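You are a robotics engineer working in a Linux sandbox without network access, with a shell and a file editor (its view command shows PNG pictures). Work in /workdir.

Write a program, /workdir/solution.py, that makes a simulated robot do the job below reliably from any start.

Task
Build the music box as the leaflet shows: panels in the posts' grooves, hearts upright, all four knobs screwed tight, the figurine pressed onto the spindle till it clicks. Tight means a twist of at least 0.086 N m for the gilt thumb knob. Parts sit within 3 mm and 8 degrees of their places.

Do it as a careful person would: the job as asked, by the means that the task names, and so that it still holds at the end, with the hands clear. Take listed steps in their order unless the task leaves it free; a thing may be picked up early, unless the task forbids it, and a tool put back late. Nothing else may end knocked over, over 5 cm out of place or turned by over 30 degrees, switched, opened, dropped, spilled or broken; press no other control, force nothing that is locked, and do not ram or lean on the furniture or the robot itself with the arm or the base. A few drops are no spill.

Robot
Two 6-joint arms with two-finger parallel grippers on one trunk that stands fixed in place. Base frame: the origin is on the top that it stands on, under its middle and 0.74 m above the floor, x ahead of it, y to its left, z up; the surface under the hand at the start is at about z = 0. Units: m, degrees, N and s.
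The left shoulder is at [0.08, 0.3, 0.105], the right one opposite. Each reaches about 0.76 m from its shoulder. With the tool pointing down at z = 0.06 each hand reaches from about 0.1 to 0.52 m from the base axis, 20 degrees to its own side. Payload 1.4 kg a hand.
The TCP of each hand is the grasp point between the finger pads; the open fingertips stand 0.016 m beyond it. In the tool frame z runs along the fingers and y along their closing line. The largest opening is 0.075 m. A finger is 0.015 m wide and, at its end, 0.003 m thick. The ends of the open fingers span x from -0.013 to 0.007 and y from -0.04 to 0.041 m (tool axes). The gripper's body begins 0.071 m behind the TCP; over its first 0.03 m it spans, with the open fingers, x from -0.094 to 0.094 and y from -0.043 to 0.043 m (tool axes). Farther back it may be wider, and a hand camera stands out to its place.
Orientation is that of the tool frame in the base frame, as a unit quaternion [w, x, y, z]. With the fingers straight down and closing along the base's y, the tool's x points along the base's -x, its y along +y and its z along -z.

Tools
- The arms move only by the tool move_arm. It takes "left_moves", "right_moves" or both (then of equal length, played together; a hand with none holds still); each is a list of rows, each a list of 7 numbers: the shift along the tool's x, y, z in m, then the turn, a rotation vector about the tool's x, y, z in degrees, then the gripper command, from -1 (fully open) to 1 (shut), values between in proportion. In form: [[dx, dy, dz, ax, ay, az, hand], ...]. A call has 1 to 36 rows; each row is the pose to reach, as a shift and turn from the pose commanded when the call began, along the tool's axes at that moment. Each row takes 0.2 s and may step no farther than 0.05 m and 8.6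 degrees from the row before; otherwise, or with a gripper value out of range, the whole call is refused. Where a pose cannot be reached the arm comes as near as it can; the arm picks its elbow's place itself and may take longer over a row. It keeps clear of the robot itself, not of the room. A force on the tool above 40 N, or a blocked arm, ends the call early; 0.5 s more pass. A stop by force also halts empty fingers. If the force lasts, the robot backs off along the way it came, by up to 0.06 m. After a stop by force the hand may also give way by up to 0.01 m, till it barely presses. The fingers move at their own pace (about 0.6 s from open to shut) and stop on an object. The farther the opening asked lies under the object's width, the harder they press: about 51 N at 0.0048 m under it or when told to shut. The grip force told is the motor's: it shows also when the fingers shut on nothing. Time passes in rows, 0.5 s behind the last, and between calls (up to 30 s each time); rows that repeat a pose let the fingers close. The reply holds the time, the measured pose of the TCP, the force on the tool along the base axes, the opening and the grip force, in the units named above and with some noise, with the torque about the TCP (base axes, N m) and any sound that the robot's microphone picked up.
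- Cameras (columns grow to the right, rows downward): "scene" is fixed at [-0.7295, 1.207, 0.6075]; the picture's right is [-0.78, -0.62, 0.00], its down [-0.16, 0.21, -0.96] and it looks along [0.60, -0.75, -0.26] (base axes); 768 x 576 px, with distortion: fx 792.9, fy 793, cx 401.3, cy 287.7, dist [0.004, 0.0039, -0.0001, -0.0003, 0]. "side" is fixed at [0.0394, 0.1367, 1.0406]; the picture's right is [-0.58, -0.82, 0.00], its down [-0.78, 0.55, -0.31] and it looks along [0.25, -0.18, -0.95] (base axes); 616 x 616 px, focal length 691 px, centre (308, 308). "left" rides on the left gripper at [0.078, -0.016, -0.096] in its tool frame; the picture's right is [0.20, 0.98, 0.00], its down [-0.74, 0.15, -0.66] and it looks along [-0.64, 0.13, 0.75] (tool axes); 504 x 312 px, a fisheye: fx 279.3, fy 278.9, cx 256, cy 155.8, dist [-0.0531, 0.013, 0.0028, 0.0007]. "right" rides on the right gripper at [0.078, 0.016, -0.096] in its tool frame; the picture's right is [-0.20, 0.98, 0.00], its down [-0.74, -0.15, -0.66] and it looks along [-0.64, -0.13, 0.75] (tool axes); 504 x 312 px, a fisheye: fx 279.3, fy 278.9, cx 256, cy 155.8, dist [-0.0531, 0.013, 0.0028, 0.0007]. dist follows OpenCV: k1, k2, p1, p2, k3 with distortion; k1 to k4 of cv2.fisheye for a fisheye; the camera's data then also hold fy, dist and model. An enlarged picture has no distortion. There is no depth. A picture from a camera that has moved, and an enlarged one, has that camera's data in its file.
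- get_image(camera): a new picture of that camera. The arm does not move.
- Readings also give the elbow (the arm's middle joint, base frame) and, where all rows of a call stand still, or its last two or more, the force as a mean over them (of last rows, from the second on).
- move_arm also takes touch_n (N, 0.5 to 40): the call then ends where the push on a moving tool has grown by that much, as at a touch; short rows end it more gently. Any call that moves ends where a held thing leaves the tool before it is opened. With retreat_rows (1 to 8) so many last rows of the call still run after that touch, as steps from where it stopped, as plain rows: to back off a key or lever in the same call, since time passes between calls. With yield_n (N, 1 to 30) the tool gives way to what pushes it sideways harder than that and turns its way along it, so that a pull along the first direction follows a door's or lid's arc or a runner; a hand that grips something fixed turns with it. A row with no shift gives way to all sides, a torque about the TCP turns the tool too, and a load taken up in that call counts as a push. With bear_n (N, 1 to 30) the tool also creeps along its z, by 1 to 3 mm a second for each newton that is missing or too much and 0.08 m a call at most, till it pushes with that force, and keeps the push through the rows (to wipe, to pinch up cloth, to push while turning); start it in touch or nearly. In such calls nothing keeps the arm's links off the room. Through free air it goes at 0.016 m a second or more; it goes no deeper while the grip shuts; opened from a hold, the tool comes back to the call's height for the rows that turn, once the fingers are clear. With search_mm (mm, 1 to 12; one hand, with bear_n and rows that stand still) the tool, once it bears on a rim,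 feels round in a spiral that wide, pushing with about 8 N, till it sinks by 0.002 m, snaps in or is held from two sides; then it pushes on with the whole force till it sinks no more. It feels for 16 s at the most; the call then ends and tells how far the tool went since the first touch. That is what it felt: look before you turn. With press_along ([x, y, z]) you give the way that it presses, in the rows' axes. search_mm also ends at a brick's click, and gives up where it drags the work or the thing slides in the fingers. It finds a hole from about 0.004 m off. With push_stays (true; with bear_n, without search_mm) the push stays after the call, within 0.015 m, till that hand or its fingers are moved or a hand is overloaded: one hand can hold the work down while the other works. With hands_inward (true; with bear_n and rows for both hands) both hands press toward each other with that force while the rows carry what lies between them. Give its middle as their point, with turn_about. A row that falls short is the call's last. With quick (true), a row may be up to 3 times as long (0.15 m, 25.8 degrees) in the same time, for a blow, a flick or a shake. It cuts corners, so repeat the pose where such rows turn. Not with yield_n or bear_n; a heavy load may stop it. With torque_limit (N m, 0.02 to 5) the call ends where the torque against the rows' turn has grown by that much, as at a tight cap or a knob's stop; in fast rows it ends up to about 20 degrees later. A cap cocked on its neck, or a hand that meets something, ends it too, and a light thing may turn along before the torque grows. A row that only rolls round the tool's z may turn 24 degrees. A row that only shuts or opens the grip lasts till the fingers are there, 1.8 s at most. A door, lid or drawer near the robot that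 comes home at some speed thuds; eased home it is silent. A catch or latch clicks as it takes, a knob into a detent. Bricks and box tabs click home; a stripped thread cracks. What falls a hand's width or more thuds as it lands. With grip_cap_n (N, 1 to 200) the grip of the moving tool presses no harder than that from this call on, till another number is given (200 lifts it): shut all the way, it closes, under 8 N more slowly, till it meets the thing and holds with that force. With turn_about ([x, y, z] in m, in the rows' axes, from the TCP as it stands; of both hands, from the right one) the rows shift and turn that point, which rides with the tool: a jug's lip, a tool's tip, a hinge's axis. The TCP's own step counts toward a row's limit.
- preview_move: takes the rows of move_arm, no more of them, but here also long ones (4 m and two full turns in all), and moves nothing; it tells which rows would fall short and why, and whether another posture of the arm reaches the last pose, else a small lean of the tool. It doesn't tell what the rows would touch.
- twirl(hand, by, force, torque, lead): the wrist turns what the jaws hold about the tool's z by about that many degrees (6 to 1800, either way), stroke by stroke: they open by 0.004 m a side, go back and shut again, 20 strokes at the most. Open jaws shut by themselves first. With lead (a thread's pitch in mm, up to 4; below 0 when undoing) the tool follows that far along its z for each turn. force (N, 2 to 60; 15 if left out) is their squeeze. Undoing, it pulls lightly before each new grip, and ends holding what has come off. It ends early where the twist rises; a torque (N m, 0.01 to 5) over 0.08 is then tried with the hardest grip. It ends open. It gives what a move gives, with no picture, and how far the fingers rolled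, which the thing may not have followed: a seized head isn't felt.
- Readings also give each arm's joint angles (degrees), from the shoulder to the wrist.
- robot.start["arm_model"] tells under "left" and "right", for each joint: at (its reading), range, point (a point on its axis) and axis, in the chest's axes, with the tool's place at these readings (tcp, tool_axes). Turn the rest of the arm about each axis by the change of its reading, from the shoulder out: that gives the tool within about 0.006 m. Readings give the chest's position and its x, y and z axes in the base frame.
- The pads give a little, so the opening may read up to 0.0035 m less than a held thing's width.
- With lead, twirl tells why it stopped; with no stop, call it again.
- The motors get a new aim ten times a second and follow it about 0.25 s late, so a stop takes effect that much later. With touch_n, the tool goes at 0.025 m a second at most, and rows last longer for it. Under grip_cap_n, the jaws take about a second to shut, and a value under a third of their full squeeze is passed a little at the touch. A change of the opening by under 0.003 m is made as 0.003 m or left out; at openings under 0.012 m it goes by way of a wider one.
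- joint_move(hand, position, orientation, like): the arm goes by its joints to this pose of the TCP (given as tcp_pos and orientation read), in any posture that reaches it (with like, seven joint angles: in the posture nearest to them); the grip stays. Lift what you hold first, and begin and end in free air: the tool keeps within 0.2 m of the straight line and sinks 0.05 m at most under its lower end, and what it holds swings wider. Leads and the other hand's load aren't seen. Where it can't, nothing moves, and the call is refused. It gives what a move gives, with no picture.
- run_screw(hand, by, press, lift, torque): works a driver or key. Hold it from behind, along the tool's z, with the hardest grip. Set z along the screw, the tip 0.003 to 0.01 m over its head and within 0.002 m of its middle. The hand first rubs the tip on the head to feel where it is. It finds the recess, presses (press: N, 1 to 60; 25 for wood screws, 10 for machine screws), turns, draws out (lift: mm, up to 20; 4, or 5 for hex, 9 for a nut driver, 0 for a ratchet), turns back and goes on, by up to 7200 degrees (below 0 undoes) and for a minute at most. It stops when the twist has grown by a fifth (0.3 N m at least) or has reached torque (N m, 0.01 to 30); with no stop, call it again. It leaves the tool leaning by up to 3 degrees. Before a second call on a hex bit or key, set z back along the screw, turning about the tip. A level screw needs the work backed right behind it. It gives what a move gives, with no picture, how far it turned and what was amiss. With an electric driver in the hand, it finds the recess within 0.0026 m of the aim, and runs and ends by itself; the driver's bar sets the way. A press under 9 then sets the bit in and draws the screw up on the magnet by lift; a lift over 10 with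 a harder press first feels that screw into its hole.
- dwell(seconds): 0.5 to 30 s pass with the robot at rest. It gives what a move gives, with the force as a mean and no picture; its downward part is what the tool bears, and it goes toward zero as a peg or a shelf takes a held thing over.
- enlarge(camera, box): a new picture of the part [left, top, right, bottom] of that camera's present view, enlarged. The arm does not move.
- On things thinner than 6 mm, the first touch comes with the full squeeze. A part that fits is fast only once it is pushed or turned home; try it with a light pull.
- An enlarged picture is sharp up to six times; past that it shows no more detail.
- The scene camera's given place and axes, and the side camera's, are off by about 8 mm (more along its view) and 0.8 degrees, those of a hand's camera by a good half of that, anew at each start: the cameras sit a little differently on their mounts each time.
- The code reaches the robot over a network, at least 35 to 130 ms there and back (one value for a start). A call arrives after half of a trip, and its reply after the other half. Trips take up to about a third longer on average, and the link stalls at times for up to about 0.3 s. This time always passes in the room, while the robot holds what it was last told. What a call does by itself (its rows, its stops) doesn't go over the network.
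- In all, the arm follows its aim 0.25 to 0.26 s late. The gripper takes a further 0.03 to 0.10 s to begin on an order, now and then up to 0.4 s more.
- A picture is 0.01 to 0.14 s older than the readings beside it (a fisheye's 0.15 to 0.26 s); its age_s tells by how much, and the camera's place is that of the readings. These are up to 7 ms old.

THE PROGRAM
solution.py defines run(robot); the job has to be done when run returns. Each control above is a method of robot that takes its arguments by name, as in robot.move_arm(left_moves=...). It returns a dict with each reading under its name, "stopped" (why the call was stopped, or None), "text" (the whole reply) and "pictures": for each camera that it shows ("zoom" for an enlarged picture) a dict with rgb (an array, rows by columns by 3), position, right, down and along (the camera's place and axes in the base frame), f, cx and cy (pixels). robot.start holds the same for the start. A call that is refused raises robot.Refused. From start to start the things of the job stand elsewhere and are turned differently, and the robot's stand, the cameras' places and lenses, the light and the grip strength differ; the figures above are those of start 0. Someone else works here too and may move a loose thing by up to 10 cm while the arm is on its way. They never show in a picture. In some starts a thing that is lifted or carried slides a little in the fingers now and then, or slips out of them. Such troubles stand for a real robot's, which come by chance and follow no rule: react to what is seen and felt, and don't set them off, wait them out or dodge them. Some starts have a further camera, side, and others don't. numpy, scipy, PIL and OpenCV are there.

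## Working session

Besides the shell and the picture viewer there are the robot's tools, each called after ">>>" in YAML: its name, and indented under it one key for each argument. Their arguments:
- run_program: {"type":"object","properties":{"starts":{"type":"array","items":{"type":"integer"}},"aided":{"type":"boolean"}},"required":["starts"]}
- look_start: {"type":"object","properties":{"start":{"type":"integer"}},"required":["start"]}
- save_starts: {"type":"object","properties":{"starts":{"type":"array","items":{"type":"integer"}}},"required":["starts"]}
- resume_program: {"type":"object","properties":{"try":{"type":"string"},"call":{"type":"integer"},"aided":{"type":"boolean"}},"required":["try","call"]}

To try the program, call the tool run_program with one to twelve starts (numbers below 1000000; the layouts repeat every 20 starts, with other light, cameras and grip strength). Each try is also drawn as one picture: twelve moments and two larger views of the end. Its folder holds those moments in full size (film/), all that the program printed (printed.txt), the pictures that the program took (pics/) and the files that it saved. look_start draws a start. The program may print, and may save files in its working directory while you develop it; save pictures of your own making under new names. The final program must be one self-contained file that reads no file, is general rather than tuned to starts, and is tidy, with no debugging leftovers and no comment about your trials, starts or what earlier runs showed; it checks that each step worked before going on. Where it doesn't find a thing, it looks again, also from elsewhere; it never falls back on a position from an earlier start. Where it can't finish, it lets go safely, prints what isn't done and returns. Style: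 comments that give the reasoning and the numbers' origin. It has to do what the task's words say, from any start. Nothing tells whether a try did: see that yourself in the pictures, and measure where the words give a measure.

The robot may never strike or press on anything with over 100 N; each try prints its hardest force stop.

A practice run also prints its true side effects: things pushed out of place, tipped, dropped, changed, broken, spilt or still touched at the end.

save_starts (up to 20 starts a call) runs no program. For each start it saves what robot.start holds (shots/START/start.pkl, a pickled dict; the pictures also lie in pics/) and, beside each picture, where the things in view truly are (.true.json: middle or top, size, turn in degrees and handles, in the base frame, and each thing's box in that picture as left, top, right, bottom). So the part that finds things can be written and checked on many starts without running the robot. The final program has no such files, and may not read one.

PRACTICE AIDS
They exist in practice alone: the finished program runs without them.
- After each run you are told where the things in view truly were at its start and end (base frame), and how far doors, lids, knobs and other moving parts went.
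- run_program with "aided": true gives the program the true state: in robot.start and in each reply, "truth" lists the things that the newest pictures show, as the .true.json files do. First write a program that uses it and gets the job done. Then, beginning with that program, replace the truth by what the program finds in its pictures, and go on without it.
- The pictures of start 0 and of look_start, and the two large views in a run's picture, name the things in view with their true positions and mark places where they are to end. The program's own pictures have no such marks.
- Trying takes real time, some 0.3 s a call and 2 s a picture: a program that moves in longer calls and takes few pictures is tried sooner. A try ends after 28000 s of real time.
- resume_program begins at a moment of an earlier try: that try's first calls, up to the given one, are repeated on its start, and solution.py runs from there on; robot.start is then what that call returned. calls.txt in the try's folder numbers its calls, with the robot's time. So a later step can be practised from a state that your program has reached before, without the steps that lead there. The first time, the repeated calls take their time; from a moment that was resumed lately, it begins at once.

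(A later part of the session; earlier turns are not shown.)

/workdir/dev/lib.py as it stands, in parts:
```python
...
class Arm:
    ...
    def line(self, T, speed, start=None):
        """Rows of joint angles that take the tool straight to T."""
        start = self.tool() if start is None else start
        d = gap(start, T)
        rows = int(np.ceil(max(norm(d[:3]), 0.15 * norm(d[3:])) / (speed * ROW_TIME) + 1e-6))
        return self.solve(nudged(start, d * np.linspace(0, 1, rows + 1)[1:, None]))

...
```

```bash
cd /workdir && cat src/a_base.py src/b_view.py
```

```text
import itertools

import cv2
import numpy as np
from scipy.spatial import ConvexHull
from scipy.spatial.transform import Rotation

MM, DEG = 1e-3, np.pi / 180
EX, EY, EZ = np.eye(3)


class Trouble(Exception):
    """A step went wrong; the job looks again and repeats the step."""


# ---------------------------------------------------------------------------------------------
# Poses are 4 x 4 matrices; most helpers also take stacks of them.

def rot(v):
    v = np.asarray(v, float)
    return Rotation.from_rotvec(v.reshape(-1, 3)).as_matrix().reshape(v.shape[:-1] + (3, 3))


def rotvec(R):
    return Rotation.from_matrix(R.reshape(-1, 3, 3)).as_rotvec().reshape(R.shape[:-1])


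def pose(R=np.eye(3), p=(0, 0, 0)):
    R, p = np.asarray(R, float), np.asarray(p, float)
    T = np.zeros(np.broadcast_shapes(R.shape[:-2], p.shape[:-1]) + (4, 4))
    T[..., :3, :3], T[..., :3, 3], T[..., 3, 3] = R, p, 1
    return T


def spin(axis, angle, p=(0, 0, 0)):
    """The pose at p that is turned about axis number 0, 1 or 2."""
    T = pose(p=np.zeros(np.shape(angle) + (3,)) + p)
    i, j = (axis + 1) % 3, (axis + 2) % 3
    T[..., i, i] = T[..., j, j] = np.cos(angle)
    T[..., j, i] = np.sin(angle)
    T[..., i, j] = -T[..., j, i]
    return T


def inv(T):
    R = np.swapaxes(T[..., :3, :3], -1, -2)
    return pose(R, -(R @ T[..., :3, 3:])[..., 0])


def apply(T, points):
    return points @ np.swapaxes(T[..., :3, :3], -1, -2) + T[..., None, :3, 3]


def moved(T, shift):
    return pose(p=shift) @ T


def nudged(T, d):
    """T shifted by d[:3] and turned about its own origin by d[3:], both in the outer axes."""
    return pose(rot(d[..., 3:]) @ T[..., :3, :3], T[..., :3, 3] + d[..., :3])


def gap(A, B):
    """The d for which nudged(A, d) is B."""
    turn = rotvec(B[..., :3, :3] @ np.swapaxes(A[..., :3, :3], -1, -2))
    return np.concatenate([B[..., :3, 3] - A[..., :3, 3], turn], -1)


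def norm(v):
    return np.linalg.norm(v, axis=-1)


def unit(v):
    return v / np.maximum(norm(v), 1e-12)[..., None]


def angle_between(a, b):
    return np.arccos(np.clip((unit(a) * unit(b)).sum(-1), -1, 1))


def spread(shift, turn):
    """Six standard deviations of a pose from one for the shift and one for the turn."""
    return np.repeat([shift, turn], 3)


# ---------------------------------------------------------------------------------------------
# The readings are degrees off, but the project board carries a 10 mm grid from which a picture
# tells its camera's place to about 0.1 mm. So the world frame is the board's: the origin lies on
# the table under the board's middle (where the plinth is fixed), x points away from the robot.

MAT_Z = 18 * MM
MAT_HALF = np.array([160, 420]) * MM
PITCH = 10 * MM
# How boldly each grid line is printed (0 to 9), from -150 to 150 mm in x and from -410 to 410 mm
# in y. The pattern tells the lines apart.
BOLDNESS = [np.array([int(c) for c in text], float) for text in (
    '9555595555955559555595555955559',
    '29695295863947749378492685925868147680367812588214783147840368412595214852138631387')]


def sample(image, uv, mode=cv2.INTER_LINEAR):
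    """The image's values at pixel positions of any shape; zero outside."""
    flat = np.clip(uv.reshape(-1, 2), -9, 4000).astype(np.float32)
    padded = np.pad(flat, ((0, 1024 - len(flat) % 1024), (0, 0))).reshape(-1, 1024, 2)
    values = cv2.remap(image, padded, None, mode).reshape((-1,) + image.shape[2:])
    return values[:len(flat)].reshape(uv.shape[:-1] + image.shape[2:])


class View:
    """An undistorted picture and its camera's pose T in the world (z along the view)."""

    def __init__(self, picture, T):
        self.rgb = np.ascontiguousarray(picture['rgb'][..., :3], np.uint8)
        self.f = picture['f']
        self.centre = np.array([picture['cx'], picture['cy']]) - 0.5
        self.size = np.array(self.rgb.shape[1::-1])
        self.T = T
        self.information = None
        self.hand = None
        self.soft = cv2.GaussianBlur(self.rgb.astype(np.float32), (0, 0), 0.8)
        r, g, b = np.moveaxis(self.soft + 4, -1, 0)
        self.blue = ((b > 1.1 * r) & (b > 1.03 * g) & (b > 35)).astype(np.uint8)
        self.light = np.log(self.rgb[..., :2].astype(np.float32).sum(2) + 10)

    @property
    def eye(self):
        return self.T[:3, 3]

    def project(self, points):
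        local = (points - self.eye) @ self.T[:3, :3]
        return local[..., :2] / np.maximum(local[..., 2:], 1e-4) * self.f + self.centre

    def inside(self, uv, border=2):
        return ((uv >= border) & (uv <= self.size - 1 - border)).all(-1)

    def rays(self, uv):
        """Directions through pixels, in the camera's axes."""
        return np.concatenate([(uv - self.centre) / self.f, np.ones(uv.shape[:-1] + (1,))], -1)

    def on_level(self, uv, z):
        d = self.rays(np.asarray(uv, float)) @ self.T[:3, :3].T
        return self.eye + d * ((z - self.eye[2]) / np.minimum(d[..., 2:], -1e-3))


def grid_points(view):
    """Points on thin bright lines in the blue: rays, normals of their lines' planes, weights."""
    g = cv2.GaussianBlur(view.light, (0, 0), 1.1 if view.f < 650 else 1.8)
    d1, d2 = np.float32([[-0.5, 0, 0.5]]), np.float32([[1, -2, 1]])
    gx, gy, xx, yy = (cv2.filter2D(g, -1, k) for k in (d1, d1.T, d2, d2.T))
    xy = cv2.filter2D(gx, -1, d1.T)
    root = np.hypot(xx - yy, 2 * xy)
    across, along = (xx + yy - root) / 2, (xx + yy + root) / 2
    angle = 0.5 * np.arctan2(2 * xy, xx - yy) + np.pi / 2
    n = np.stack([np.cos(angle), np.sin(angle)], -1)
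    to_crest = n * (-(gx * n[..., 0] + gy * n[..., 1]) / np.minimum(across, -1e-9))[..., None]
    mask = cv2.erode(view.blue, np.ones((5, 5), np.uint8), borderValue=0) > 0
    mask &= (across < (-0.004 if view.f < 650 else -0.002)) & (abs(along) < -0.4 * across)
    mask &= (abs(to_crest) < 0.55).all(-1)
    rays = view.rays(np.argwhere(mask)[:, ::-1] + to_crest[mask].astype(float))
    tangents = np.c_[-n[mask][:, 1], n[mask][:, 0], np.zeros(len(rays))]
    return rays, unit(np.cross(rays, tangents)), np.minimum(-across[mask], 0.04).astype(float)


def line_axes(planes, R):
    """Per point: the world axis that is constant along its line, and the misfit of that."""
    tilt = abs(planes @ R.T)[:, :2]
    return tilt.argmax(1), tilt.min(1)


def grid_rotation(view, rays, planes, weight):
    """The camera's rotation that makes the lines run along x and y."""
    R = view.T[:3, :3]
    for scale in (0.25, 0.15, 0.1, 0.07, 0.05, 0.035, 0.025):
        run = np.eye(3)[1 - line_axes(planes, R)[0]]
        e, J = (planes @ R.T * run).sum(1), np.cross(planes @ R.T, run)
        w = weight / (1 + (e / scale) ** 2) ** 2
        R = rot(-np.linalg.solve(J.T @ (J * w[:, None]) + 1e-4 * np.eye(3), J.T @ (w * e))) @ R
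    # One pixel's direction is biased by a degree or two; connected pieces of line are not.
    axis, misfit = line_axes(planes, R)
    pixel = np.round(rays[:, :2] * view.f + view.centre).astype(int)
    piece = np.zeros(len(rays), int)
    for a in (0, 1):
        mine = (axis == a) & (misfit < 0.12)
        image = np.zeros(view.blue.shape, np.uint8)
        image[pixel[mine, 1], pixel[mine, 0]] = 1
        piece[mine] = 2 * cv2.connectedComponents(image)[1][pixel[mine, 1], pixel[mine, 0]] + a
    keep = (piece > 0) & (np.bincount(piece)[piece] >= 6)
    rays, across, weight, piece = unit(rays[keep]), np.eye(3)[axis[keep]], weight[keep], piece[keep]

    def mean(x):
        return (np.bincount(piece, x) / np.maximum(np.bincount(piece), 1))[piece]

    for _ in range(6 if keep.sum() > 100 else 0):
        d = rays @ R.T
        a, z = (d * across).sum(1), -d[:, 2]
        J = np.cross(d, (across * z[:, None] + EZ * a[:, None]) / (a * a + z * z)[:, None])
        terms = np.stack([t - mean(t) for t in (np.arctan2(a, z), *J.T)], 1)
        terms *= np.hypot(a, z)[:, None] * view.f
        e, J = terms[:, 0], terms[:, 1:]
        w = weight / (1 + mean(e * e) / 0.2 ** 2) ** 2
        R = rot(-np.linalg.solve(J.T @ (J * w[:, None]) + np.eye(3), J.T @ (w * e))) @ R
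    return R


def grid_position(view, R, rays, planes, weight):
    """The camera's height from the lines' spacing, and its x and y up to whole squares."""
    axis, misfit = line_axes(planes, R)
    d = rays @ R.T
    slope = d[:, :2] / np.maximum(-d[:, 2:], 1e-3)
    w = weight * (misfit < 0.12) * np.exp(-norm(slope - np.median(slope, 0)) ** 2 / 0.18)
    heights = (view.eye[2] - MAT_Z) * np.linspace(0.8, 1.2, 161)
    waves = [np.exp(2j * np.pi / PITCH * np.outer(heights, slope[axis == a, a])) @ w[axis == a]
             for a in (0, 1)]
    best = (abs(waves[0]) + abs(waves[1])).argmax()
    phase = -np.angle([waves[0][best], waves[1][best]]) / (2 * np.pi) * PITCH
    return np.r_[phase + np.round((view.eye[:2] - phase) / PITCH) * PITCH, heights[best] + MAT_Z]


def grid_refine(view, T, rays, planes, weight):
    """Fits the camera to the nearest grid lines. Gives the pose and its information matrix, or
    None where the lines do not fit."""
    axis, misfit = line_axes(planes, T[:3, :3])
    keep = (misfit < 0.12) & ((unit(rays) @ T[2, :3]) < -0.35)
    if keep.sum() < 300:
        return None
    rays, across, weight = rays[keep], np.eye(3)[axis[keep]], weight[keep]
    weight = weight / weight.mean()
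    off_middle = norm(unit(rays) - unit(np.median(rays, 0)))
    start, stay = T, np.diag(spread(4 * MM, 1 * DEG) ** -2.0)
    for reach, scale in ((0.25, 2.5), (0.3, 1.5), (0.4, 1), (0.6, 0.6), (3, 0.4), (3, 0.3), (3, 0.3)):
        d, height = rays @ T[:3, :3].T, T[2, 3] - MAT_Z
        a, own = (d * across).sum(1), across @ T[:3, 3]
        line = np.round((own - height * a / d[:, 2]) / PITCH) * PITCH
        n = across * height + EZ * (line - own)[:, None]
        # Residuals in units of 1/350 rad (a pixel of a wide picture), whatever the zoom.
        to_pixels = 350 / norm((n @ T[:3, :3])[:, :2])
        e = (n * d).sum(1) * to_pixels
        J = np.c_[-across[:, :2] * d[:, 2:], a, np.cross(d, n)] * to_pixels[:, None]
        w = weight / (1 + (e / scale) ** 2) ** 2 * np.exp(-(off_middle / reach) ** 2 / 2)
        # Neighbouring points share their errors: about a hundred count as one with 0.3 px.
        H = J.T @ (J * w[:, None]) / 9
        T = nudged(T, -np.linalg.solve(H + stay, J.T @ (w * e) / 9 + stay @ gap(start, T)))
    good = abs(e) < 0.5
    enough = min(good @ across[:, 0], good @ across[:, 1]) > 80
    return (T, H) if enough and np.average(good, weights=weight) > 0.65 else None


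def grid_squares(view, T, doubt):
    """Shifts T by the whole squares that best suit the lines' boldness, the board's outline and
    the expected place, which is good to about `doubt`."""
    expected, view.T = view.T, T
    shifts = np.arange(-25, 26)
    lines = np.arange(-70, 71)
    clean = cv2.erode(view.blue, np.ones((3, 3), np.uint8))
    score = []
    for a in (0, 1):
        points = np.zeros((len(lines), len(lines), 7, 3)) + MAT_Z
        points[..., a] = lines[:, None, None] * PITCH + np.array([-4, -3, -0.8, 0, 0.8, 3, 4]) * MM
        points[..., 1 - a] = (lines[:, None] + 0.5) * PITCH
        uv = view.project(points)
        ok = sample(clean, uv, cv2.INTER_NEAREST).all(2) & (norm(uv[:, :, 0] - uv[:, :, -1]) > 7)
        contrast = sample(view.light, uv) @ np.array([-3, -3, 4, 4, 4, -3, -3])
        seen = np.flatnonzero(ok.sum(1) >= 3)
        bold = np.array([np.median(contrast[i, ok[i]]) for i in seen])
        pattern = np.pad(BOLDNESS[a], 100)
        s = -0.5 * ((T[a, 3] + shifts * PITCH - expected[a, 3]) / doubt) ** 2
        for k, shift in enumerate(shifts if len(seen) >= 5 else ()):
            printed = pattern[lines[seen] + shift + len(pattern) // 2]
            likeness = unit(bold - bold.mean()) @ unit(printed - printed.mean())
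            s[k] -= min(len(seen), 16) / 2 * np.log(1.05 - max(likeness, 0) ** 2)
        # Blue beyond the board's edge, or none shortly before it, speaks against a shift.
        points[..., a] += PITCH / 2
        uv = view.project(points[:, :, 3])
        blue = sample(view.blue, uv, cv2.INTER_NEAREST).sum(1) >= 3
        on_board = abs((lines + 0.5 + shifts[:, None]) * PITCH) < MAT_HALF[a]
        near_blue = view.inside(uv)[:, sample(clean, uv, cv2.INTER_NEAREST).any(0)].sum(1) >= 6
        score.append(s - 2.0 * (~on_board @ (1.0 * blue)) - 1.0 * (on_board @ (1.0 * (near_blue & ~blue))))
    view.T = expected
    return moved(T, [shifts[s.argmax()] * PITCH for s in score] + [0])


def locate(view, doubt):
    """Replaces the view's expected camera pose by the measured one, if the grid is seen well."""
    points = grid_points(view)
    if len(points[0]) < 400:
        return False
    found = grid_refine(view, view.T, *points) if doubt < 2 * MM else None
    if found is None:
        R = grid_rotation(view, *points)
        found = grid_refine(view, pose(R, grid_position(view, R, *points)), *points)
        if found is None:
            return False
        found = grid_squares(view, found[0], max(doubt, 3 * MM)), found[1]
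    if norm(found[0][:3, 3] - view.eye) > 4 * doubt + 4 * MM:
        return False
    view.T, view.information = found
    return True
```

```bash
cd /workdir && cat src/c_arm.py src/z_dev.py dev/x2.py build.py
```

```text
# ---------------------------------------------------------------------------------------------
# The arms. Lengths and limits are those of robot.start["arm_model"], whose third joint is a dummy.

REAL_JOINTS = [0, 1, 3, 4, 5, 6]
LOW = np.array([-148, -88, 2, -88, 2, -118]) * DEG
HIGH = np.array([173, 118, 175, 88, 178, 118]) * DEG
UPPER_ARM, FOREARM, WRIST = 0.264, np.array([-0.06, 0, 0.245]), 0.074
HAND = np.array([0.044, 0, 0.1663])  # the TCP from the wrist's middle: it is off the roll axis
FULL_OPENING = 75 * MM
ROW_TIME = 0.2
# Per joint, from comparing commands, readings and pictures: how far the aim must lead before
# friction lets go (a first guess, then learnt), half the backlash, and the wrist's extra lag.
FRICTION = np.array([0.35, 1.0, 1.3, 0.85, 0.7, 0.7]) * DEG
BACKLASH = np.array([0.12, 0, 0, 0.04, 0.08, 0.08]) * DEG
EXTRA_LAG = np.array([0, 0, 0, 0.12, 0.12, 0.12])
# What is calibrated at each start, with its standard deviation: the base's place and turn, the
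# joints' zeros, their sag under the hand's weight, their scale, and the camera's mount.
UNKNOWNS = np.r_[0.15, 0.15, 6 * MM, 1 * DEG, 1 * DEG, 8 * DEG, 0, np.full(5, 2.5 * DEG),
                 np.array([0, 2, 3, 3, 6, 10]) * DEG, np.full(6, 0.4 * DEG), spread(4 * MM, 0.6 * DEG)]
BASE, ZERO, SAG, SCALE, MOUNT = slice(0, 6), slice(6, 12), slice(12, 18), slice(18, 24), slice(24, 30)
MID_POSTURE = np.array([0, 20, 80, 50, 90, 0]) * DEG
DOWN = np.diag([-1.0, 1, -1, 1])  # fingers down, closing along y


def links(side, q):
    """The six links' frames and the tool's, from the foot of the first joint."""
    steps = [spin(2, side * q[..., 0], (0, 0, 0.105)), spin(1, q[..., 1], (0.02, 0, 0)),
             spin(1, q[..., 2], (0, 0, UPPER_ARM)), spin(1, q[..., 3], FOREARM),
             spin(0, side * (q[..., 4] - np.pi / 2), (0, 0, WRIST)), spin(2, side * q[..., 5]),
             pose(p=HAND)]
    return list(itertools.accumulate(steps, np.matmul))


def joint_axes(side, frames):
    return np.stack([f[..., :3, a] * s for f, a, s in
                     zip(frames, (2, 1, 1, 1, 0, 2), (side, 1, 1, 1, side, side))], -2)


def jacobian(side, frames, point):
    """Rows: how the point shifts and the tool turns with each joint."""
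    axes = joint_axes(side, frames)
    arms = point[..., None, :] - np.stack([f[..., :3, 3] for f in frames[:6]], -2)
    return np.concatenate([np.cross(axes, arms), axes], -1)


def joints_for(side, T):
    """Closed-form joint angles for a tool pose; a pose out of reach gives a straight elbow."""
    wrist = T[..., :3, 3] - T[..., :3, :3] @ HAND
    heading = np.arctan2(wrist[..., 1], wrist[..., 0])
    M = spin(2, -heading) @ T
    pitch = np.arctan2(M[..., 0, 2], M[..., 2, 2])
    x = norm(wrist[..., :2]) - 0.02 - WRIST * np.sin(pitch)
    z = wrist[..., 2] - 0.105 - WRIST * np.cos(pitch)
    length = norm(FOREARM)
    bend = np.arccos(np.clip((x * x + z * z - UPPER_ARM ** 2 - length ** 2) / (2 * UPPER_ARM * length), -1, 1))
    shoulder = np.arctan2(x, z) - np.arctan2(length * np.sin(bend), UPPER_ARM + length * np.cos(bend))
    elbow = bend - np.arctan2(FOREARM[0], FOREARM[2])
    return np.stack([side * heading, shoulder, elbow, (pitch - shoulder - elbow + np.pi) % (2 * np.pi) - np.pi,
                     np.pi / 2 - side * np.arcsin(np.clip(M[..., 1, 2], -1, 1)),
                     side * np.arctan2(M[..., 1, 0], M[..., 1, 1])], -1)


def slack(q):
    """The least distance to a joint's end. The elbow is straight at 14 degrees, and near that the
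    arm cannot be steered, so 30 degrees count as its end."""
    return np.minimum(np.minimum(q - LOW, HIGH - q).min(-1), q[..., 2] - 30 * DEG)


def camera_pose(picture):
    R = np.array([picture['right'], picture['down'], picture['along']], float).T
    return pose(Rotation.from_matrix(R).as_matrix(), picture['position'])


class Arm:
    """One arm: calibrates itself from its pictures and moves to true world poses."""

    def __init__(self, robot, name):
        self.robot, self.name = robot, name
        self.side = 1 if name == 'right' else -1
        self.foot = pose(p=(0.06, -0.3 * self.side, 0))
        self.lens = robot.start['pictures'][name]
        self.x = np.zeros(len(UNKNOWNS))
        self.x[:3] = self.foot[:3, 3] - (0.32, -0.05, 0)  # the board lies ahead, between the arms
        self.x_first = self.x.copy()
        self.covariance = np.diag(UNKNOWNS ** 2)
        self.samples = []
        self.fix = None
        self.link = None
        self.read(robot.start)
        self.mount = inv(self.read_pose) @ camera_pose(self.lens)
        self.aim, self.aim_known = self.motor.copy(), False
        self.lead = {1: FRICTION.copy(), -1: -FRICTION}
        self.opening = FULL_OPENING
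        self.grip_cap = None
        self.held = None

    def read(self, reply):
        """Takes in a reply. The joint angles and the tool's pose are rounded in different ways,
        so together they tell the motors' angles best."""
        w, x, y, z = reply[self.name + '_orientation']
        self.read_pose = pose(Rotation.from_quat([x, y, z, w]).as_matrix(), reply[self.name + '_tcp_pos'])
        q = np.array(reply[self.name + '_joint angles'])[REAL_JOINTS] * DEG
        frames = links(self.side, q)
        weight = 1 / spread(0.12 * MM, 0.045 * DEG)
        J = jacobian(self.side, frames, frames[6][:3, 3]) * weight
        miss = gap(self.foot @ frames[6], self.read_pose) * weight
        self.motor = q + np.linalg.solve(J @ J.T + np.eye(6) / (0.04 * DEG) ** 2, J @ miss)
        self.link = np.clip(self.motor if self.link is None else self.link,
                            self.motor - BACKLASH, self.motor + BACKLASH)
        self.width = reply[self.name + '_gripper_width']
        self.force = np.array(reply.get(self.name + '_mean force', reply[self.name + '_ft_force']))

    # ----- the calibrated model

    def bend(self, q, x):
        """True less read joint angles."""
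        frames = links(self.side, q)
        lever = -jacobian(self.side, frames, frames[5][..., :3, 3] + 0.07 * frames[5][..., :3, 2])[..., 2]
        return x[..., ZERO] + x[..., SAG] * lever + x[..., SCALE] * np.sin(q - MID_POSTURE)

    def frames(self, q, x=None):
        x = self.x if x is None else x
        base = nudged(np.eye(4), x[..., BASE])
        return [base @ f for f in links(self.side, q + self.bend(q, x))]

    def camera_on_tool(self, x=None):
        return nudged(self.mount, (self.x if x is None else x)[..., MOUNT])

    def local_fix(self, near):
        """What the model missed in the last picture; it fades over some centimetres."""
        if self.fix is None:
            return np.zeros(6)
        away = gap(self.fix[0], near) / spread(80 * MM, 25 * DEG)
        return self.fix[1] * np.exp(-(away * away).sum(-1, keepdims=True))

    def tool(self, q=None):
        T = self.frames(self.link if q is None else q)[6]
        return nudged(T, self.local_fix(T))

    def solve(self, T):
        """The joint readings at which the tool truly is at T."""
        true = joints_for(self.side, inv(nudged(np.eye(4), self.x[BASE])) @ nudged(T, -self.local_fix(T)))
        return true - self.bend(true - self.bend(true - self.x[ZERO], self.x), self.x)

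    def calibrate(self, extra=None):
        """Least squares over the located pictures. `extra` gives further whitened residuals."""
        self.extra = extra or getattr(self, 'extra', None)
        chosen = self.samples[:12] + self.samples[12:][-40:]
        q, seen, whiten = (np.array(part) for part in zip(*chosen))
        free = np.flatnonzero(UNKNOWNS)
        for _ in range(3 if len(chosen) < 6 else 1):
            xs = np.tile(self.x, (len(free) + 1, 1))
            xs[np.arange(len(free)) + 1, free] += 1e-5
            cameras = self.frames(q, xs[:, None])[6] @ self.camera_on_tool(xs[:, None])
            r = (whiten @ gap(seen, cameras)[..., None])[..., 0]
            r = (r / np.sqrt(1 + (norm(r[0]) / 6) ** 2 * (len(chosen) > 5))[:, None]).reshape(len(xs), -1)
            r = np.c_[r, (xs - self.x_first)[:, free] / UNKNOWNS[free]]
            if self.extra:
                r = np.c_[r, self.extra(self.camera_on_tool(xs))]
            J = (r[1:] - r[0]) / 1e-5
            self.covariance[np.ix_(free, free)] = covariance = np.linalg.inv(J @ J.T)
            self.x[free] -= covariance @ J @ r[0]

    def doubt(self):
        """How far off the camera's predicted place may be."""
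        xs = self.x + np.eye(len(self.x)) * 1e-5
        places = (self.frames(self.link, xs)[6] @ self.camera_on_tool(xs))[:, :3, 3]
        J = (places - (self.frames(self.link)[6] @ self.camera_on_tool())[:3, 3]) / 1e-5
        return np.sqrt(np.linalg.eigvalsh(J.T @ self.covariance @ J)[-1] + (0.5 * MM) ** 2)

    def look(self, point=None, radius=None):
        """A located picture: a wide one, or one of what lies within `radius` of a world point."""
        expected = self.tool() @ self.camera_on_tool()
        middle, half = np.array([0.0, -0.3]), 0.85
        if point is not None:
            local = apply(inv(expected), np.array([point]))[0]
            middle = np.clip(local[:2] / max(local[2], 0.02), (-0.7, -0.55), (0.7, 0.5))
            half = np.clip(radius * norm(local) / max(local[2], 0.02) ** 2, 0.2, 0.85)
        # The box is given in the fisheye's pixels; its width sets the square that comes back.
        ends = middle + np.array([[-half, 0], [0, 0], [half, 0]])
        theta = np.arctan(norm(ends))
        bent = theta * (1 + sum(k * theta ** (2 * i + 2) for i, k in enumerate(self.lens['dist'])))
        uv = unit(ends) * bent[:, None] * self.lens['f'] + (self.lens['cx'], self.lens['cy'])
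        height, width = self.lens['rgb'].shape[:2]
        row = int(np.clip(uv[1, 1], 12, height - 12))
        box = [int(max(uv[0, 0], 0)), row - 10, int(min(uv[2, 0], width)), row + 10]
        view = View(self.robot.enlarge(camera=self.name, box=box)['pictures']['zoom'], expected)
        view.hand = self
        if locate(view, self.doubt()):
            # The model is good to about 0.4 mm and 0.1 degrees; the picture adds its own doubt.
            model = np.diag(spread(0.35 * MM, 0.09 * DEG) ** 2)
            noise = np.linalg.inv(view.information + 1e-3 * np.eye(6))
            self.samples.append((self.link.copy(), view.T, np.linalg.cholesky(np.linalg.inv(model + noise)).T))
            self.calibrate()
            plain = self.frames(self.link)[6]
            camera = plain @ self.camera_on_tool()
            view.T = nudged(camera, 4 * model @ np.linalg.solve(4 * model + noise, gap(camera, view.T)))
            self.fix = plain, gap(plain, view.T @ inv(self.camera_on_tool()))
        view.tool, view.width = self.tool(), self.width
        DEV.saw(view, expected)  # DEV
        return view

    # ----- moving

    def send(self, aims, opening=None, **options):
        """Plays rows of commanded joint angles. Gives the reason for a stop, or None."""
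        if opening is not None:
            self.opening = opening
        aims = np.clip(np.reshape(aims, (-1, 6)), LOW + 0.3 * DEG, HIGH - 0.3 * DEG)
        # Rows may be 50 mm and 8.6 degrees long; longer ones are split.
        chain = np.vstack([self.aim, aims])
        poses = links(self.side, chain)[6]
        steps = gap(poses[:-1], poses[1:])
        parts = np.ceil(np.maximum(norm(steps[:, :3]) / 0.044, norm(steps[:, 3:]) / (7.6 * DEG)) + 1e-6)
        aims = np.vstack([np.linspace(a, b, int(n) + 1)[1:] for a, b, n in zip(chain, aims, parts)])
        for first in range(0, len(aims), 36):
            batch = aims[first:first + 36]
            local = inv(links(self.side, self.aim)[6]) @ links(self.side, batch)[6]
            rows = np.c_[local[:, :3, 3], rotvec(local[:, :3, :3]) / DEG,
                         np.full(len(batch), np.clip(1 - 2 * self.opening / FULL_OPENING, -1, 1))]
            reply = self.robot.move_arm(**{self.name + '_moves': rows.tolist()}, **options)
            self.read(reply)
            self.reply = reply
            self.aim = batch[-1].copy()
            if reply['stopped']:
                self.lose_aim()
                return reply['stopped']
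        return None

    def lose_aim(self):
        """After a stop the command is somewhere near the arm; regain_aim settles it."""
        self.aim, self.aim_known = self.motor.copy(), False

    def regain_aim(self):
        """In free air: one absolute move, to where the arm is, makes the command known again."""
        if not self.aim_known:
            T = self.foot @ links(self.side, self.aim)[6]
            x, y, z, w = Rotation.from_matrix(T[:3, :3]).as_quat()
            like = np.insert(self.aim / DEG, 2, 0)
            try:
                self.read(self.robot.joint_move(hand=self.name, position=T[:3, 3].tolist(),
                                                orientation=[w, x, y, z], like=like.tolist()))
                self.aim_known = True
            except self.robot.Refused:
                pass

    def follow(self, path, rest=2, learn=True, **options):
        """Takes the links through rows of joint angles. Each joint's aim leads it by its friction
        and backlash in the way it is going, and the wrist's also by its lag."""
        path = np.vstack([self.link, np.reshape(path, (-1, 6))])
        aims, way, anchor = [], np.zeros(6), self.link.copy()
        for before, q in zip(path, path[1:]):
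            going = abs(q - anchor) > 0.02 * DEG
            way, anchor = np.where(going, np.sign(q - anchor), way), np.where(going, q, anchor)
            lead = np.where(way > 0, self.lead[1], self.lead[-1]) + way * BACKLASH
            # A joint that is to stand still is eased off, or it would creep.
            steady = np.where(way == 0, self.motor + 0.6 * (self.aim - self.motor), q + lead)
            aims.append(steady + (q - before) * EXTRA_LAG / ROW_TIME)
        stopped = self.send(aims + [steady] * rest, **options)
        if not stopped:
            self.link = np.clip(self.link - way * BACKLASH * (abs(self.motor - path[-2]) > 4 * BACKLASH),
                                self.motor - BACKLASH, self.motor + BACKLASH)
            for sign in (1, -1) if learn and rest and self.aim_known else ():
                needed = sign * np.clip(sign * (self.aim - self.motor), 0.2 * FRICTION, 2.2 * FRICTION)
                self.lead[sign] = np.where(way == sign, needed, self.lead[sign])
        return stopped

    def line(self, T, speed, start=None):
        """Rows of joint angles that take the tool straight to T."""
        start = self.tool() if start is None else start
        d = gap(start, T)
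        rows = int(np.ceil(max(norm(d[:3]), 0.15 * norm(d[3:])) / (speed * ROW_TIME) + 1e-6))
        return self.solve(nudged(start, d * np.linspace(0, 1, rows + 1)[1:, None]))

    def miss(self, T, point):
        """How far a point that rides with the tool is from where it would be at T, and the turn."""
        now = self.tool()
        return apply(T, point[None])[0] - apply(now, point[None])[0], gap(now, T)[3:]

    def settle(self, T, within=0.5 * MM, point=np.zeros(3), turn=0.6 * DEG, tries=6):
        """Corrects from the readings till a point on the tool is where it belongs."""
        for left in range(tries, -1, -1):
            shift, twist = self.miss(T, point)
            if norm(shift) < within and norm(twist) < turn:
                return True
            if not left:
                return False
            frames = self.frames(self.link)
            J = jacobian(self.side, frames, apply(frames[6], point[None])[0])
            step = self.solve(T) - self.link
            # The wrist is slow and sticky: small errors of it are made up by the big joints.
            step[3:] *= abs(step[3:]) > 0.45 * turn
            step[:3] = np.linalg.solve(J[:3, :3].T, shift - step[3:] @ J[3:, :3])
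            step[:3] *= abs(step[:3]) * norm(J[:3, :3]) > 0.25 * within
            if self.follow(self.link + step, rest=1 + int(step[3:].any())):
                return False

    def fingers(self, opening, cap=None):
        """Moves the fingers alone; the call lasts till they are there."""
        options = {} if cap in (None, self.grip_cap) else {'grip_cap_n': cap}
        self.grip_cap = cap or self.grip_cap
        return self.send([self.aim], opening, **options)

import pickle, time  # DEV
np.set_printoptions(precision=2, suppress=True, linewidth=200)  # DEV
class Dev:  # DEV
    views = []  # DEV
    on = False  # DEV
    def saw(self, view, expected):  # DEV
        d = gap(expected, view.T)  # DEV
        view.n = len(self.views)  # DEV
        self.views.append(dict(f=view.f, cx=view.centre[0] + .5, cy=view.centre[1] + .5, T=view.T, tool=view.tool, width=view.width, hand=view.hand.name, located=view.information is not None, link=view.hand.link.copy(), x=view.hand.x.copy(), mount=view.hand.camera_on_tool(), surprise=d))  # DEV
        if self.on: pickle.dump(self.views, open('views.pkl', 'wb'))  # DEV
    def log(self, *a):  # DEV
        if self.on: print('[%d]' % len(self.views), *a)  # DEV
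DEV = Dev()  # DEV
def go(arm,T,speed=25*DEG):
    q=arm.solve(T); assert slack(q)>1*DEG,(q/DEG)
    n=int(np.ceil(max(abs(q-arm.link).max()/(speed*ROW_TIME),1)))
    s=arm.follow(np.linspace(arm.link,q,n+1)[1:],rest=4)
    if s: print('STOP',s)
def at(p,yaw=0,tilt=0,toward=0):
    return pose(p=p)@spin(2,toward*DEG)@spin(1,-tilt*DEG)@spin(2,(yaw-toward)*DEG)@DOWN
rng=np.random.default_rng(0)
def viewpose(a,point,az,el,dist,zmin=0.108):
    n=30000
    d=np.array([np.cos(el*DEG)*np.cos(az*DEG),np.cos(el*DEG)*np.sin(az*DEG),np.sin(el*DEG)])
    eye=point+d*dist+rng.normal(size=(n,3))*0.025
    z=unit(point-eye);x=unit(np.cross(z,rng.normal(size=(n,3))));R=np.stack([x,np.cross(z,x),z],-1)
    R=R@rot(np.c_[-rng.uniform(12,28,n)*DEG,rng.uniform(-20,20,n)*DEG,np.zeros(n)])
    T=pose(R,eye)@inv(a.camera_on_tool());q=a.solve(T)
    ok=(slack(q)>3*DEG)
    pts=np.array([[0,.04,.016],[0,-.04,.016],[.09,0,-.09],[-.09,.045,-.07],[-.09,-.045,-.07]])
    def free(T):
        P=apply(T,pts);return (P[...,2].min(-1)>zmin)&((P[...,0]-0.4*P[...,2]).max(-1)<0.10)&(P[...,0].min(-1)>-0.25)
    ok&=free(T)
    cost=norm(eye-point-d*dist)+0.02*abs(q-a.link).max(1)+1e3*~ok
    for i in np.argsort(cost)[:200]:
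        if ok[i] and free(a.frames(np.linspace(a.link,q[i],12))[6]).all(): return T[i]
def run(robot):
    DEV.on=True
    arms={n:Arm(robot,n) for n in ('left','right')};L,R=arms['left'],arms['right']
    for a in (L,R):
        a.regain_aim(); v=a.look()
    cen=np.array([0.345,-0.07,0])
    for a in (L,R):
        s=a.side
        for p,yaw,tilt in (((0.30,-0.33*s,0.14),-60*s,0),((0.25,-0.25*s,0.15),40*s,10),((0.33,-0.2*s,0.15),100*s,15),((0.25,-0.15*s,0.15),-20*s,-0),((0.3,-0.3*s,0.17),0,25),((0.3,-0.35*s,0.14),-20*s,5)):
            T=at(np.array(p)-cen,yaw,tilt,np.degrees(np.arctan2(p[1]+0.3*s,p[0]-0.06)))
            go(a,T); v=a.look()
    tags={}
    home={a:a.tool() for a in (L,R)}
    for a,items in ((R,[('plinth',(0,0,0.045),0.085),('corner',(-0.036,-0.048,0.055),0.04),('post',(0.084,-0.029,0.045),0.035),('deck',(0.04,-0.225,0.025),0.085),('fig',(0.131,-0.225,0.034),0.042),('knob',(-0.075,-0.15,0.028),0.02)]),
                    (L,[('mov',(0.092,0.188,0.045),0.048),('post2',(0.039,0.14,0.045),0.035),('panel',(0.015,0.31,0.04),0.065),('short',(-0.105,0.31,0.04),0.06)])):
        for name,p,r in items:
            for az,el in ((180,85),(180,35),(-90*a.side,35),(90*a.side,50),(180+45*a.side,45)):
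                T=viewpose(a,np.array(p),az,el,0.17)
                if T is None: continue
                go(a,T);a.look();v=a.look(np.array(p),r);tags.setdefault(name,[]).append(v.n)
        go(a,moved(a.tool(),[0,0,0])); go(a,home[a])
    # one gripper seen by the other camera
    for yaw,w in ((0,75),(-90,75),(-45,75),(0,20),(-90,20),(-135,20)):
        T=at((-0.07,0.15,0.125),yaw,0,-40);go(L,T);L.fingers(w*MM);lv=L.look()
        p=T[:3,3]+[0,0,0.04]
        for tl in (45,):
            go(R,at((-0.07,-0.03,0.13),90,tl,90));R.look(p+[0,0,.03],0.16);v=R.look(p,0.075);tags.setdefault('grip',[]).append((lv.n,v.n))
    go(R,home[R]);go(L,home[L]);L.fingers(0.075)
    pickle.dump(tags,open('tags.pkl','wb'))
    # joint responses
    go(R,at(np.array([0.3,-0.15,0.135])-cen,30,5,30));log=[]
    R.send([R.aim]*3)
    def step(d,n=2):
        a0,q0=R.aim.copy(),R.motor.copy();R.send([R.aim+d]*n);log.append((a0,q0,R.aim.copy(),R.motor.copy(),R.reply['t'],R.force.copy()))
    for sgn,n in ((1,24),(-1,30)):
        for k in range(n): step(sgn*FRICTION*0.11)
    for k in range(70):
        e=rng.choice([-1,1],6)*rng.uniform(0.5,1.5,6)*FRICTION
        step(R.motor+e-R.aim)
    pickle.dump(log,open('steps.pkl','wb'))
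import glob,sys,re
final=len(sys.argv)>1 and sys.argv[1]=='final'
src=''.join(open(f).read() for f in sorted(glob.glob('/workdir/src/*.py')))
if final:
    src=''.join(l for l in src.splitlines(True) if not l.rstrip().endswith('# DEV'))
    open('/workdir/solution.py','w').write(src.rstrip()+'\n')
else:
    open('/workdir/dev/lib.py','w').write(src)
    extra=''.join(open(f).read() for f in sys.argv[1:])
    open('/workdir/solution.py','w').write(src+'\n'+extra)
```

```bash
cd /workdir && cat > dev/t12.py <<'E'
import pickle,numpy as np
np.set_printoptions(precision=2,suppress=True,linewidth=200)
L=pickle.load(open('runs/006_start0/steps.pkl','rb'))
D=np.pi/180
for i,(a0,q0,a1,q1,t,f) in enumerate(L[:54]):
    print(i,'%.2f'%t,'err',(a1-q1)/D,'mv',(q1-q0)/D,f)
import matplotlib; 
E
python3 dev/t12.py; python3 -c "import matplotlib; print(matplotlib.__version__)"
```

```text
0 221.90 err [ 0.54  0.82 -0.83 -0.53 -0.34 -0.37] mv [ 0.    0.03 -0.06  0.02 -0.    0.  ] [-2.9 -1.8 -1.5]
1 222.90 err [ 0.53  0.9  -0.67 -0.41 -0.31 -0.25] mv [ 0.05  0.03 -0.01 -0.03  0.05 -0.04] [-1.7 -2.4 -0.9]
2 223.90 err [ 0.42  0.98 -0.54 -0.34 -0.22 -0.19] mv [ 0.14  0.04  0.01  0.02 -0.01  0.02] [-0.8 -2.6 -0.7]
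3 224.90 err [ 0.47  0.93 -0.39 -0.26 -0.16 -0.11] mv [-0.01  0.15 -0.01  0.02  0.02 -0.  ] [-2.2 -2.3  0.4]
4 225.90 err [ 0.47  1.07 -0.26 -0.15 -0.12 -0.05] mv [ 0.04 -0.03  0.01 -0.02  0.03  0.01] [-0.9 -1.1  1.1]
5 226.90 err [ 0.52  0.91 -0.1  -0.06 -0.06  0.02] mv [-0.01  0.28 -0.01  0.    0.02  0.01] [-0.5 -1.  -0.5]
6 227.90 err [ 0.49  1.04 -0.02  0.06  0.03  0.13] mv [ 0.07 -0.02  0.06 -0.03 -0.01 -0.03] [-1.4 -1.2 -0.2]
7 228.90 err [0.42 0.73 0.11 0.14 0.11 0.16] mv [ 0.11  0.42  0.01  0.01 -0.    0.05] [-0.4 -1.7  1.1]
8 229.90 err [0.46 0.84 0.25 0.23 0.19 0.23] mv [0. 0. 0. 0. 0. 0.] [1.  0.1 1.8]
9 230.90 err [0.48 0.94 0.37 0.33 0.26 0.25] mv [ 0.01  0.01  0.02 -0.01  0.01  0.06] [0.1 0.  1.3]
10 231.90 err [0.48 0.95 0.51 0.42 0.36 0.31] mv [ 0.03  0.1   0.01  0.   -0.03  0.02] [-0.5 -1.4  0.5]
11 232.90 err [0.52 1.04 0.37 0.51 0.43 0.42] mv [ 0.    0.02  0.29  0.01  0.01 -0.04] [ 0.  -1.4  1.3]
12 233.90 err [0.44 1.07 0.5  0.61 0.42 0.45] mv [ 0.12  0.08  0.01 -0.01  0.09  0.05] [ 0.3 -1.2  1.8]
13 234.90 err [0.46 0.71 0.62 0.63 0.59 0.56] mv [ 0.02  0.46  0.02  0.07 -0.09 -0.03] [ 0.3 -0.7  1.5]
14 235.90 err [0.34 0.67 0.77 0.49 0.6  0.63] mv [ 0.16  0.15 -0.    0.24  0.07  0.01] [ 0.6 -1.8  1.5]
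15 236.90 err [0.37 0.8  0.55 0.67 0.62 0.7 ] mv [ 0.01 -0.02  0.37 -0.09  0.06  0.  ] [1.1 0.2 1.3]
16 237.90 err [0.41 0.7  0.73 0.49 0.7  0.61] mv [-0.01  0.21 -0.04  0.27 -0.01  0.17] [-1.1 -0.6  0.8]
17 238.90 err [0.45 0.79 0.84 0.61 0.8  0.58] mv [-0.    0.02  0.03 -0.02 -0.02  0.11] [ 0.4 -0.7  1.7]
18 239.90 err [0.41 0.94 0.76 0.63 0.81 0.66] mv [ 0.08 -0.03  0.22  0.07  0.07 -0.01] [ 1.6 -1.1  1.8]
19 240.90 err [0.47 1.05 0.87 0.72 0.89 0.48] mv [-0.02 -0.    0.04  0.01 -0.01  0.26] [ 0.7 -1.2  2.3]
20 241.90 err [0.47 0.87 0.97 0.64 0.91 0.59] mv [ 0.04  0.28  0.04  0.17  0.05 -0.04] [ 1.4 -0.9  1.1]
21 242.90 err [0.49 0.78 0.77 0.51 0.91 0.65] mv [0.02 0.21 0.35 0.22 0.09 0.02] [ 0.9 -1.4  1.5]
22 243.90 err [0.58 0.84 0.63 0.64 1.01 0.75] mv [-0.05  0.04  0.28 -0.03 -0.03 -0.03] [ 1.  -0.5  1.9]
23 244.90 err [0.57 0.96 0.75 0.61 0.53 0.81] mv [ 0.05 -0.01  0.03  0.12  0.56  0.02] [ 0.5 -1.   1.7]
24 245.90 err [0.52 0.79 0.63 0.43 0.47 0.73] mv [ 0.    0.06 -0.02  0.09 -0.02  0.  ] [ 0.8 -1.   0.7]
25 246.90 err [0.45 0.68 0.48 0.33 0.37 0.64] mv [ 0.03 -0.    0.    0.    0.02  0.01] [ 0.1 -0.3  1.5]
26 247.90 err [0.4  0.56 0.33 0.32 0.39 0.61] mv [ 0.02  0.01  0.01 -0.08 -0.1  -0.04] [ 0.7 -0.5  1. ]
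27 248.90 err [0.36 0.47 0.14 0.21 0.33 0.54] mv [ 0.   -0.02  0.05  0.01 -0.01 -0.01] [-1.7 -1.4  0.6]
28 249.90 err [0.3  0.34 0.05 0.13 0.25 0.44] mv [ 0.02  0.02 -0.06 -0.02  0.    0.03] [-0.9 -1.3  0.2]
29 250.90 err [ 0.27  0.22 -0.08  0.05  0.17  0.37] mv [-0.01  0.01 -0.01 -0.01  0.01 -0.01] [-0.3 -0.5 -1.6]
30 251.90 err [ 0.23  0.12 -0.22 -0.05  0.09  0.29] mv [ 0.01 -0.01 -0.    0.01 -0.    0.  ] [-1.3 -0.9 -0.7]
31 252.90 err [ 0.17 -0.01 -0.34 -0.13  0.03  0.2 ] mv [ 0.02  0.02 -0.02 -0.02 -0.01  0.01] [-0.6 -1.5 -2.2]
32 253.90 err [ 0.12 -0.1  -0.49 -0.24 -0.05  0.12] mv [ 0.01 -0.01 -0.    0.01 -0.    0.  ] [-2.4 -1.1 -1.1]
33 254.90 err [ 0.08 -0.19 -0.61 -0.3  -0.14  0.04] mv [ 0.   -0.02 -0.02 -0.03  0.02  0.  ] [-1.4 -1.4 -0.8]
34 255.90 err [ 0.04 -0.24 -0.74 -0.33 -0.19 -0.03] mv [ 0.01 -0.06 -0.01 -0.06 -0.03 -0.01] [ 1.  -0.5 -1.2]
35 256.90 err [-0.01 -0.43 -0.82 -0.51 -0.29 -0.11] mv [ 0.01  0.08 -0.06  0.09  0.03  0.01] [-1.8 -1.7 -2.3]
36 257.90 err [-0.01 -0.47 -1.   -0.51 -0.35 -0.16] mv [-0.04 -0.08  0.03 -0.1  -0.01 -0.02] [-0.7 -1.1 -2.6]
37 258.90 err [-0.03 -0.59 -0.76 -0.61 -0.43 -0.17] mv [-0.02  0.01 -0.38  0.01 -0.   -0.07] [-0.1  0.1 -1.7]
38 259.90 err [-0.1  -0.68 -0.89 -0.72 -0.5  -0.27] mv [ 0.02 -0.01 -0.02  0.01 -0.01  0.01] [-1.2 -1.3 -3.7]
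39 260.90 err [ 0.06 -0.79 -0.94 -0.8  -0.49 -0.32] mv [-0.19 -0.01 -0.09 -0.01 -0.09 -0.02] [-1.6  0.3 -2.8]
40 261.90 err [ 0.02 -0.86 -0.95 -0.68 -0.47 -0.39] mv [-0.01 -0.03 -0.13 -0.21 -0.1  -0.01] [ 0.2  0.6 -2.4]
41 262.90 err [-0.02 -1.   -1.03 -0.79 -0.54 -0.47] mv [ 0.    0.03 -0.06  0.02 -0.    0.  ] [-1.6 -1.2 -2.4]
42 263.90 err [-0.04 -1.09 -1.16 -0.88 -0.52 -0.54] mv [-0.02 -0.02 -0.02 -0.   -0.1  -0.01] [-0.5 -0.8 -2.3]
43 264.90 err [-0.1  -1.19 -1.1  -0.76 -0.67 -0.61] mv [ 0.02 -0.01 -0.2  -0.22  0.07 -0.  ] [ 0.  -0.3 -1.6]
44 265.90 err [-0.02 -1.2  -1.21 -0.75 -0.56 -0.58] mv [-0.12 -0.1  -0.03 -0.1  -0.19 -0.11] [-0.5  1.1 -2.9]
45 266.90 err [-0.08 -1.34 -0.91 -0.78 -0.65 -0.66] mv [ 0.02  0.03 -0.43 -0.06  0.01  0.01] [-0.9  0.1 -3. ]
46 267.90 err [-0.05 -1.14 -0.99 -0.76 -0.51 -0.66] mv [-0.07 -0.31 -0.06 -0.12 -0.22 -0.08] [ 0.5  0.7 -2.4]
47 268.90 err [-0.08 -1.22 -1.13 -0.81 -0.56 -0.63] mv [-0.01 -0.03 -0.01 -0.04 -0.03 -0.11] [-0.4  0.1 -2.9]
48 269.90 err [-0.1  -1.29 -1.23 -0.73 -0.66 -0.64] mv [-0.02 -0.04 -0.04 -0.17  0.03 -0.07] [-0.6  0.7 -1.8]
49 270.90 err [-0.14 -1.4  -1.11 -0.77 -0.54 -0.65] mv [ 0.   -0.   -0.27 -0.06 -0.21 -0.06] [ 0.2  0.1 -1.9]
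50 271.90 err [-0.18 -1.51 -1.13 -0.85 -0.63 -0.73] mv [ 0.    0.   -0.12 -0.01  0.02  0.  ] [-0.4  1.  -2.9]
51 272.90 err [-0.19 -0.98 -1.2  -0.63 -0.7  -0.73] mv [-0.03 -0.64 -0.07 -0.31 -0.01 -0.07] [-0.6  1.2 -1.8]
52 273.90 err [-0.23 -1.11 -1.18 -0.71 -0.8  -0.81] mv [ 0.    0.01 -0.16 -0.01  0.03 -0.  ] [-1.4  1.1 -1.9]
53 275.00 err [-0.27 -1.04 -1.23 -0.8  -0.47 -0.62] mv [ 0.   -0.17 -0.09 -0.01 -0.41 -0.26] [-0.3  0.9 -3.1]Traceback (most recent call last):
  File "/workdir/dev/t12.py", line 7, in <module>
    import matplotlib;
    ^^^^^^^^^^^^^^^^^
ModuleNotFoundError: No module named 'matplotlib'
Traceback (most recent call last):
  File "<string>", line 1, in <module>
    import matplotlib; print(matplotlib.__version__)
    ^^^^^^^^^^^^^^^^^
ModuleNotFoundError: No module named 'matplotlib'
```

```bash
cd /workdir && cat > dev/plot.py <<'E'
import numpy as np,cv2
def panel(series,w=420,h=320,title='',lines=False,xl=None,yl=None):
    im=np.full((h,w,3),255,np.uint8)
    X=np.concatenate([np.ravel(s[0]) for s in series]);Y=np.concatenate([np.ravel(s[1]) for s in series])
    x0,x1=xl or (X.min(),X.max());y0,y1=yl or (Y.min(),Y.max())
    dx=(x1-x0) or 1;dy=(y1-y0) or 1
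    P=lambda x,y:(int(45+(x-x0)/dx*(w-55)),int(h-25-(y-y0)/dy*(h-45)))
    def ticks(a,b):
        st=10**np.floor(np.log10(max(b-a,1e-9)/2))
        for m in (0.5,1,2,5):
            if (b-a)/(st*m)<9: st*=m;break
        return np.arange(np.ceil(a/st),np.floor(b/st)+1)*st
    for t in ticks(x0,x1):
        cv2.line(im,P(t,y0),P(t,y1),(120,)*3 if abs(t)<1e-12 else (225,)*3);cv2.putText(im,'%g'%round(t,4),(P(t,y0)[0]-10,h-8),0,0.35,(0,0,0))
    for t in ticks(y0,y1):
        cv2.line(im,P(x0,t),P(x1,t),(120,)*3 if abs(t)<1e-12 else (225,)*3);cv2.putText(im,'%g'%round(t,4),(2,P(x0,t)[1]+4),0,0.35,(0,0,0))
    C=[(200,0,0),(0,0,220),(0,150,0),(0,140,220),(180,0,180),(90,90,0),(0,0,0)]
    for k,s in enumerate(series):
        pts=[P(a,b) for a,b in zip(np.ravel(s[0]),np.ravel(s[1]))]
        for p in pts: cv2.circle(im,p,2,C[k%7],-1)
        if lines: cv2.polylines(im,[np.int32(pts)],False,C[k%7])
    cv2.putText(im,title,(50,14),0,0.45,(0,0,0))
    return im
def grid(ims,cols,out):
    while len(ims)%cols: ims.append(np.full_like(ims[0],255))
    cv2.imwrite(out,np.vstack([np.hstack(ims[i:i+cols]) for i in range(0,len(ims),cols)]))
E
cat > dev/t12.py <<'E'
import pickle,numpy as np
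from plot import *
L=pickle.load(open('../runs/006_start0/steps.pkl','rb'))
D=np.pi/180
a0,q0,a1,q1=[np.array([l[k] for l in L[54:]])/D for k in range(4)]
grid([panel([((a1-q0)[:35,j],(q1-q0)[:35,j]),((a1-q0)[35:,j],(q1-q0)[35:,j])],title='joint %d move vs (aim-q0)'%j) for j in range(6)],3,'../v/a.png')
E
cd dev && python3 t12.py
```

```text
(no output)
```

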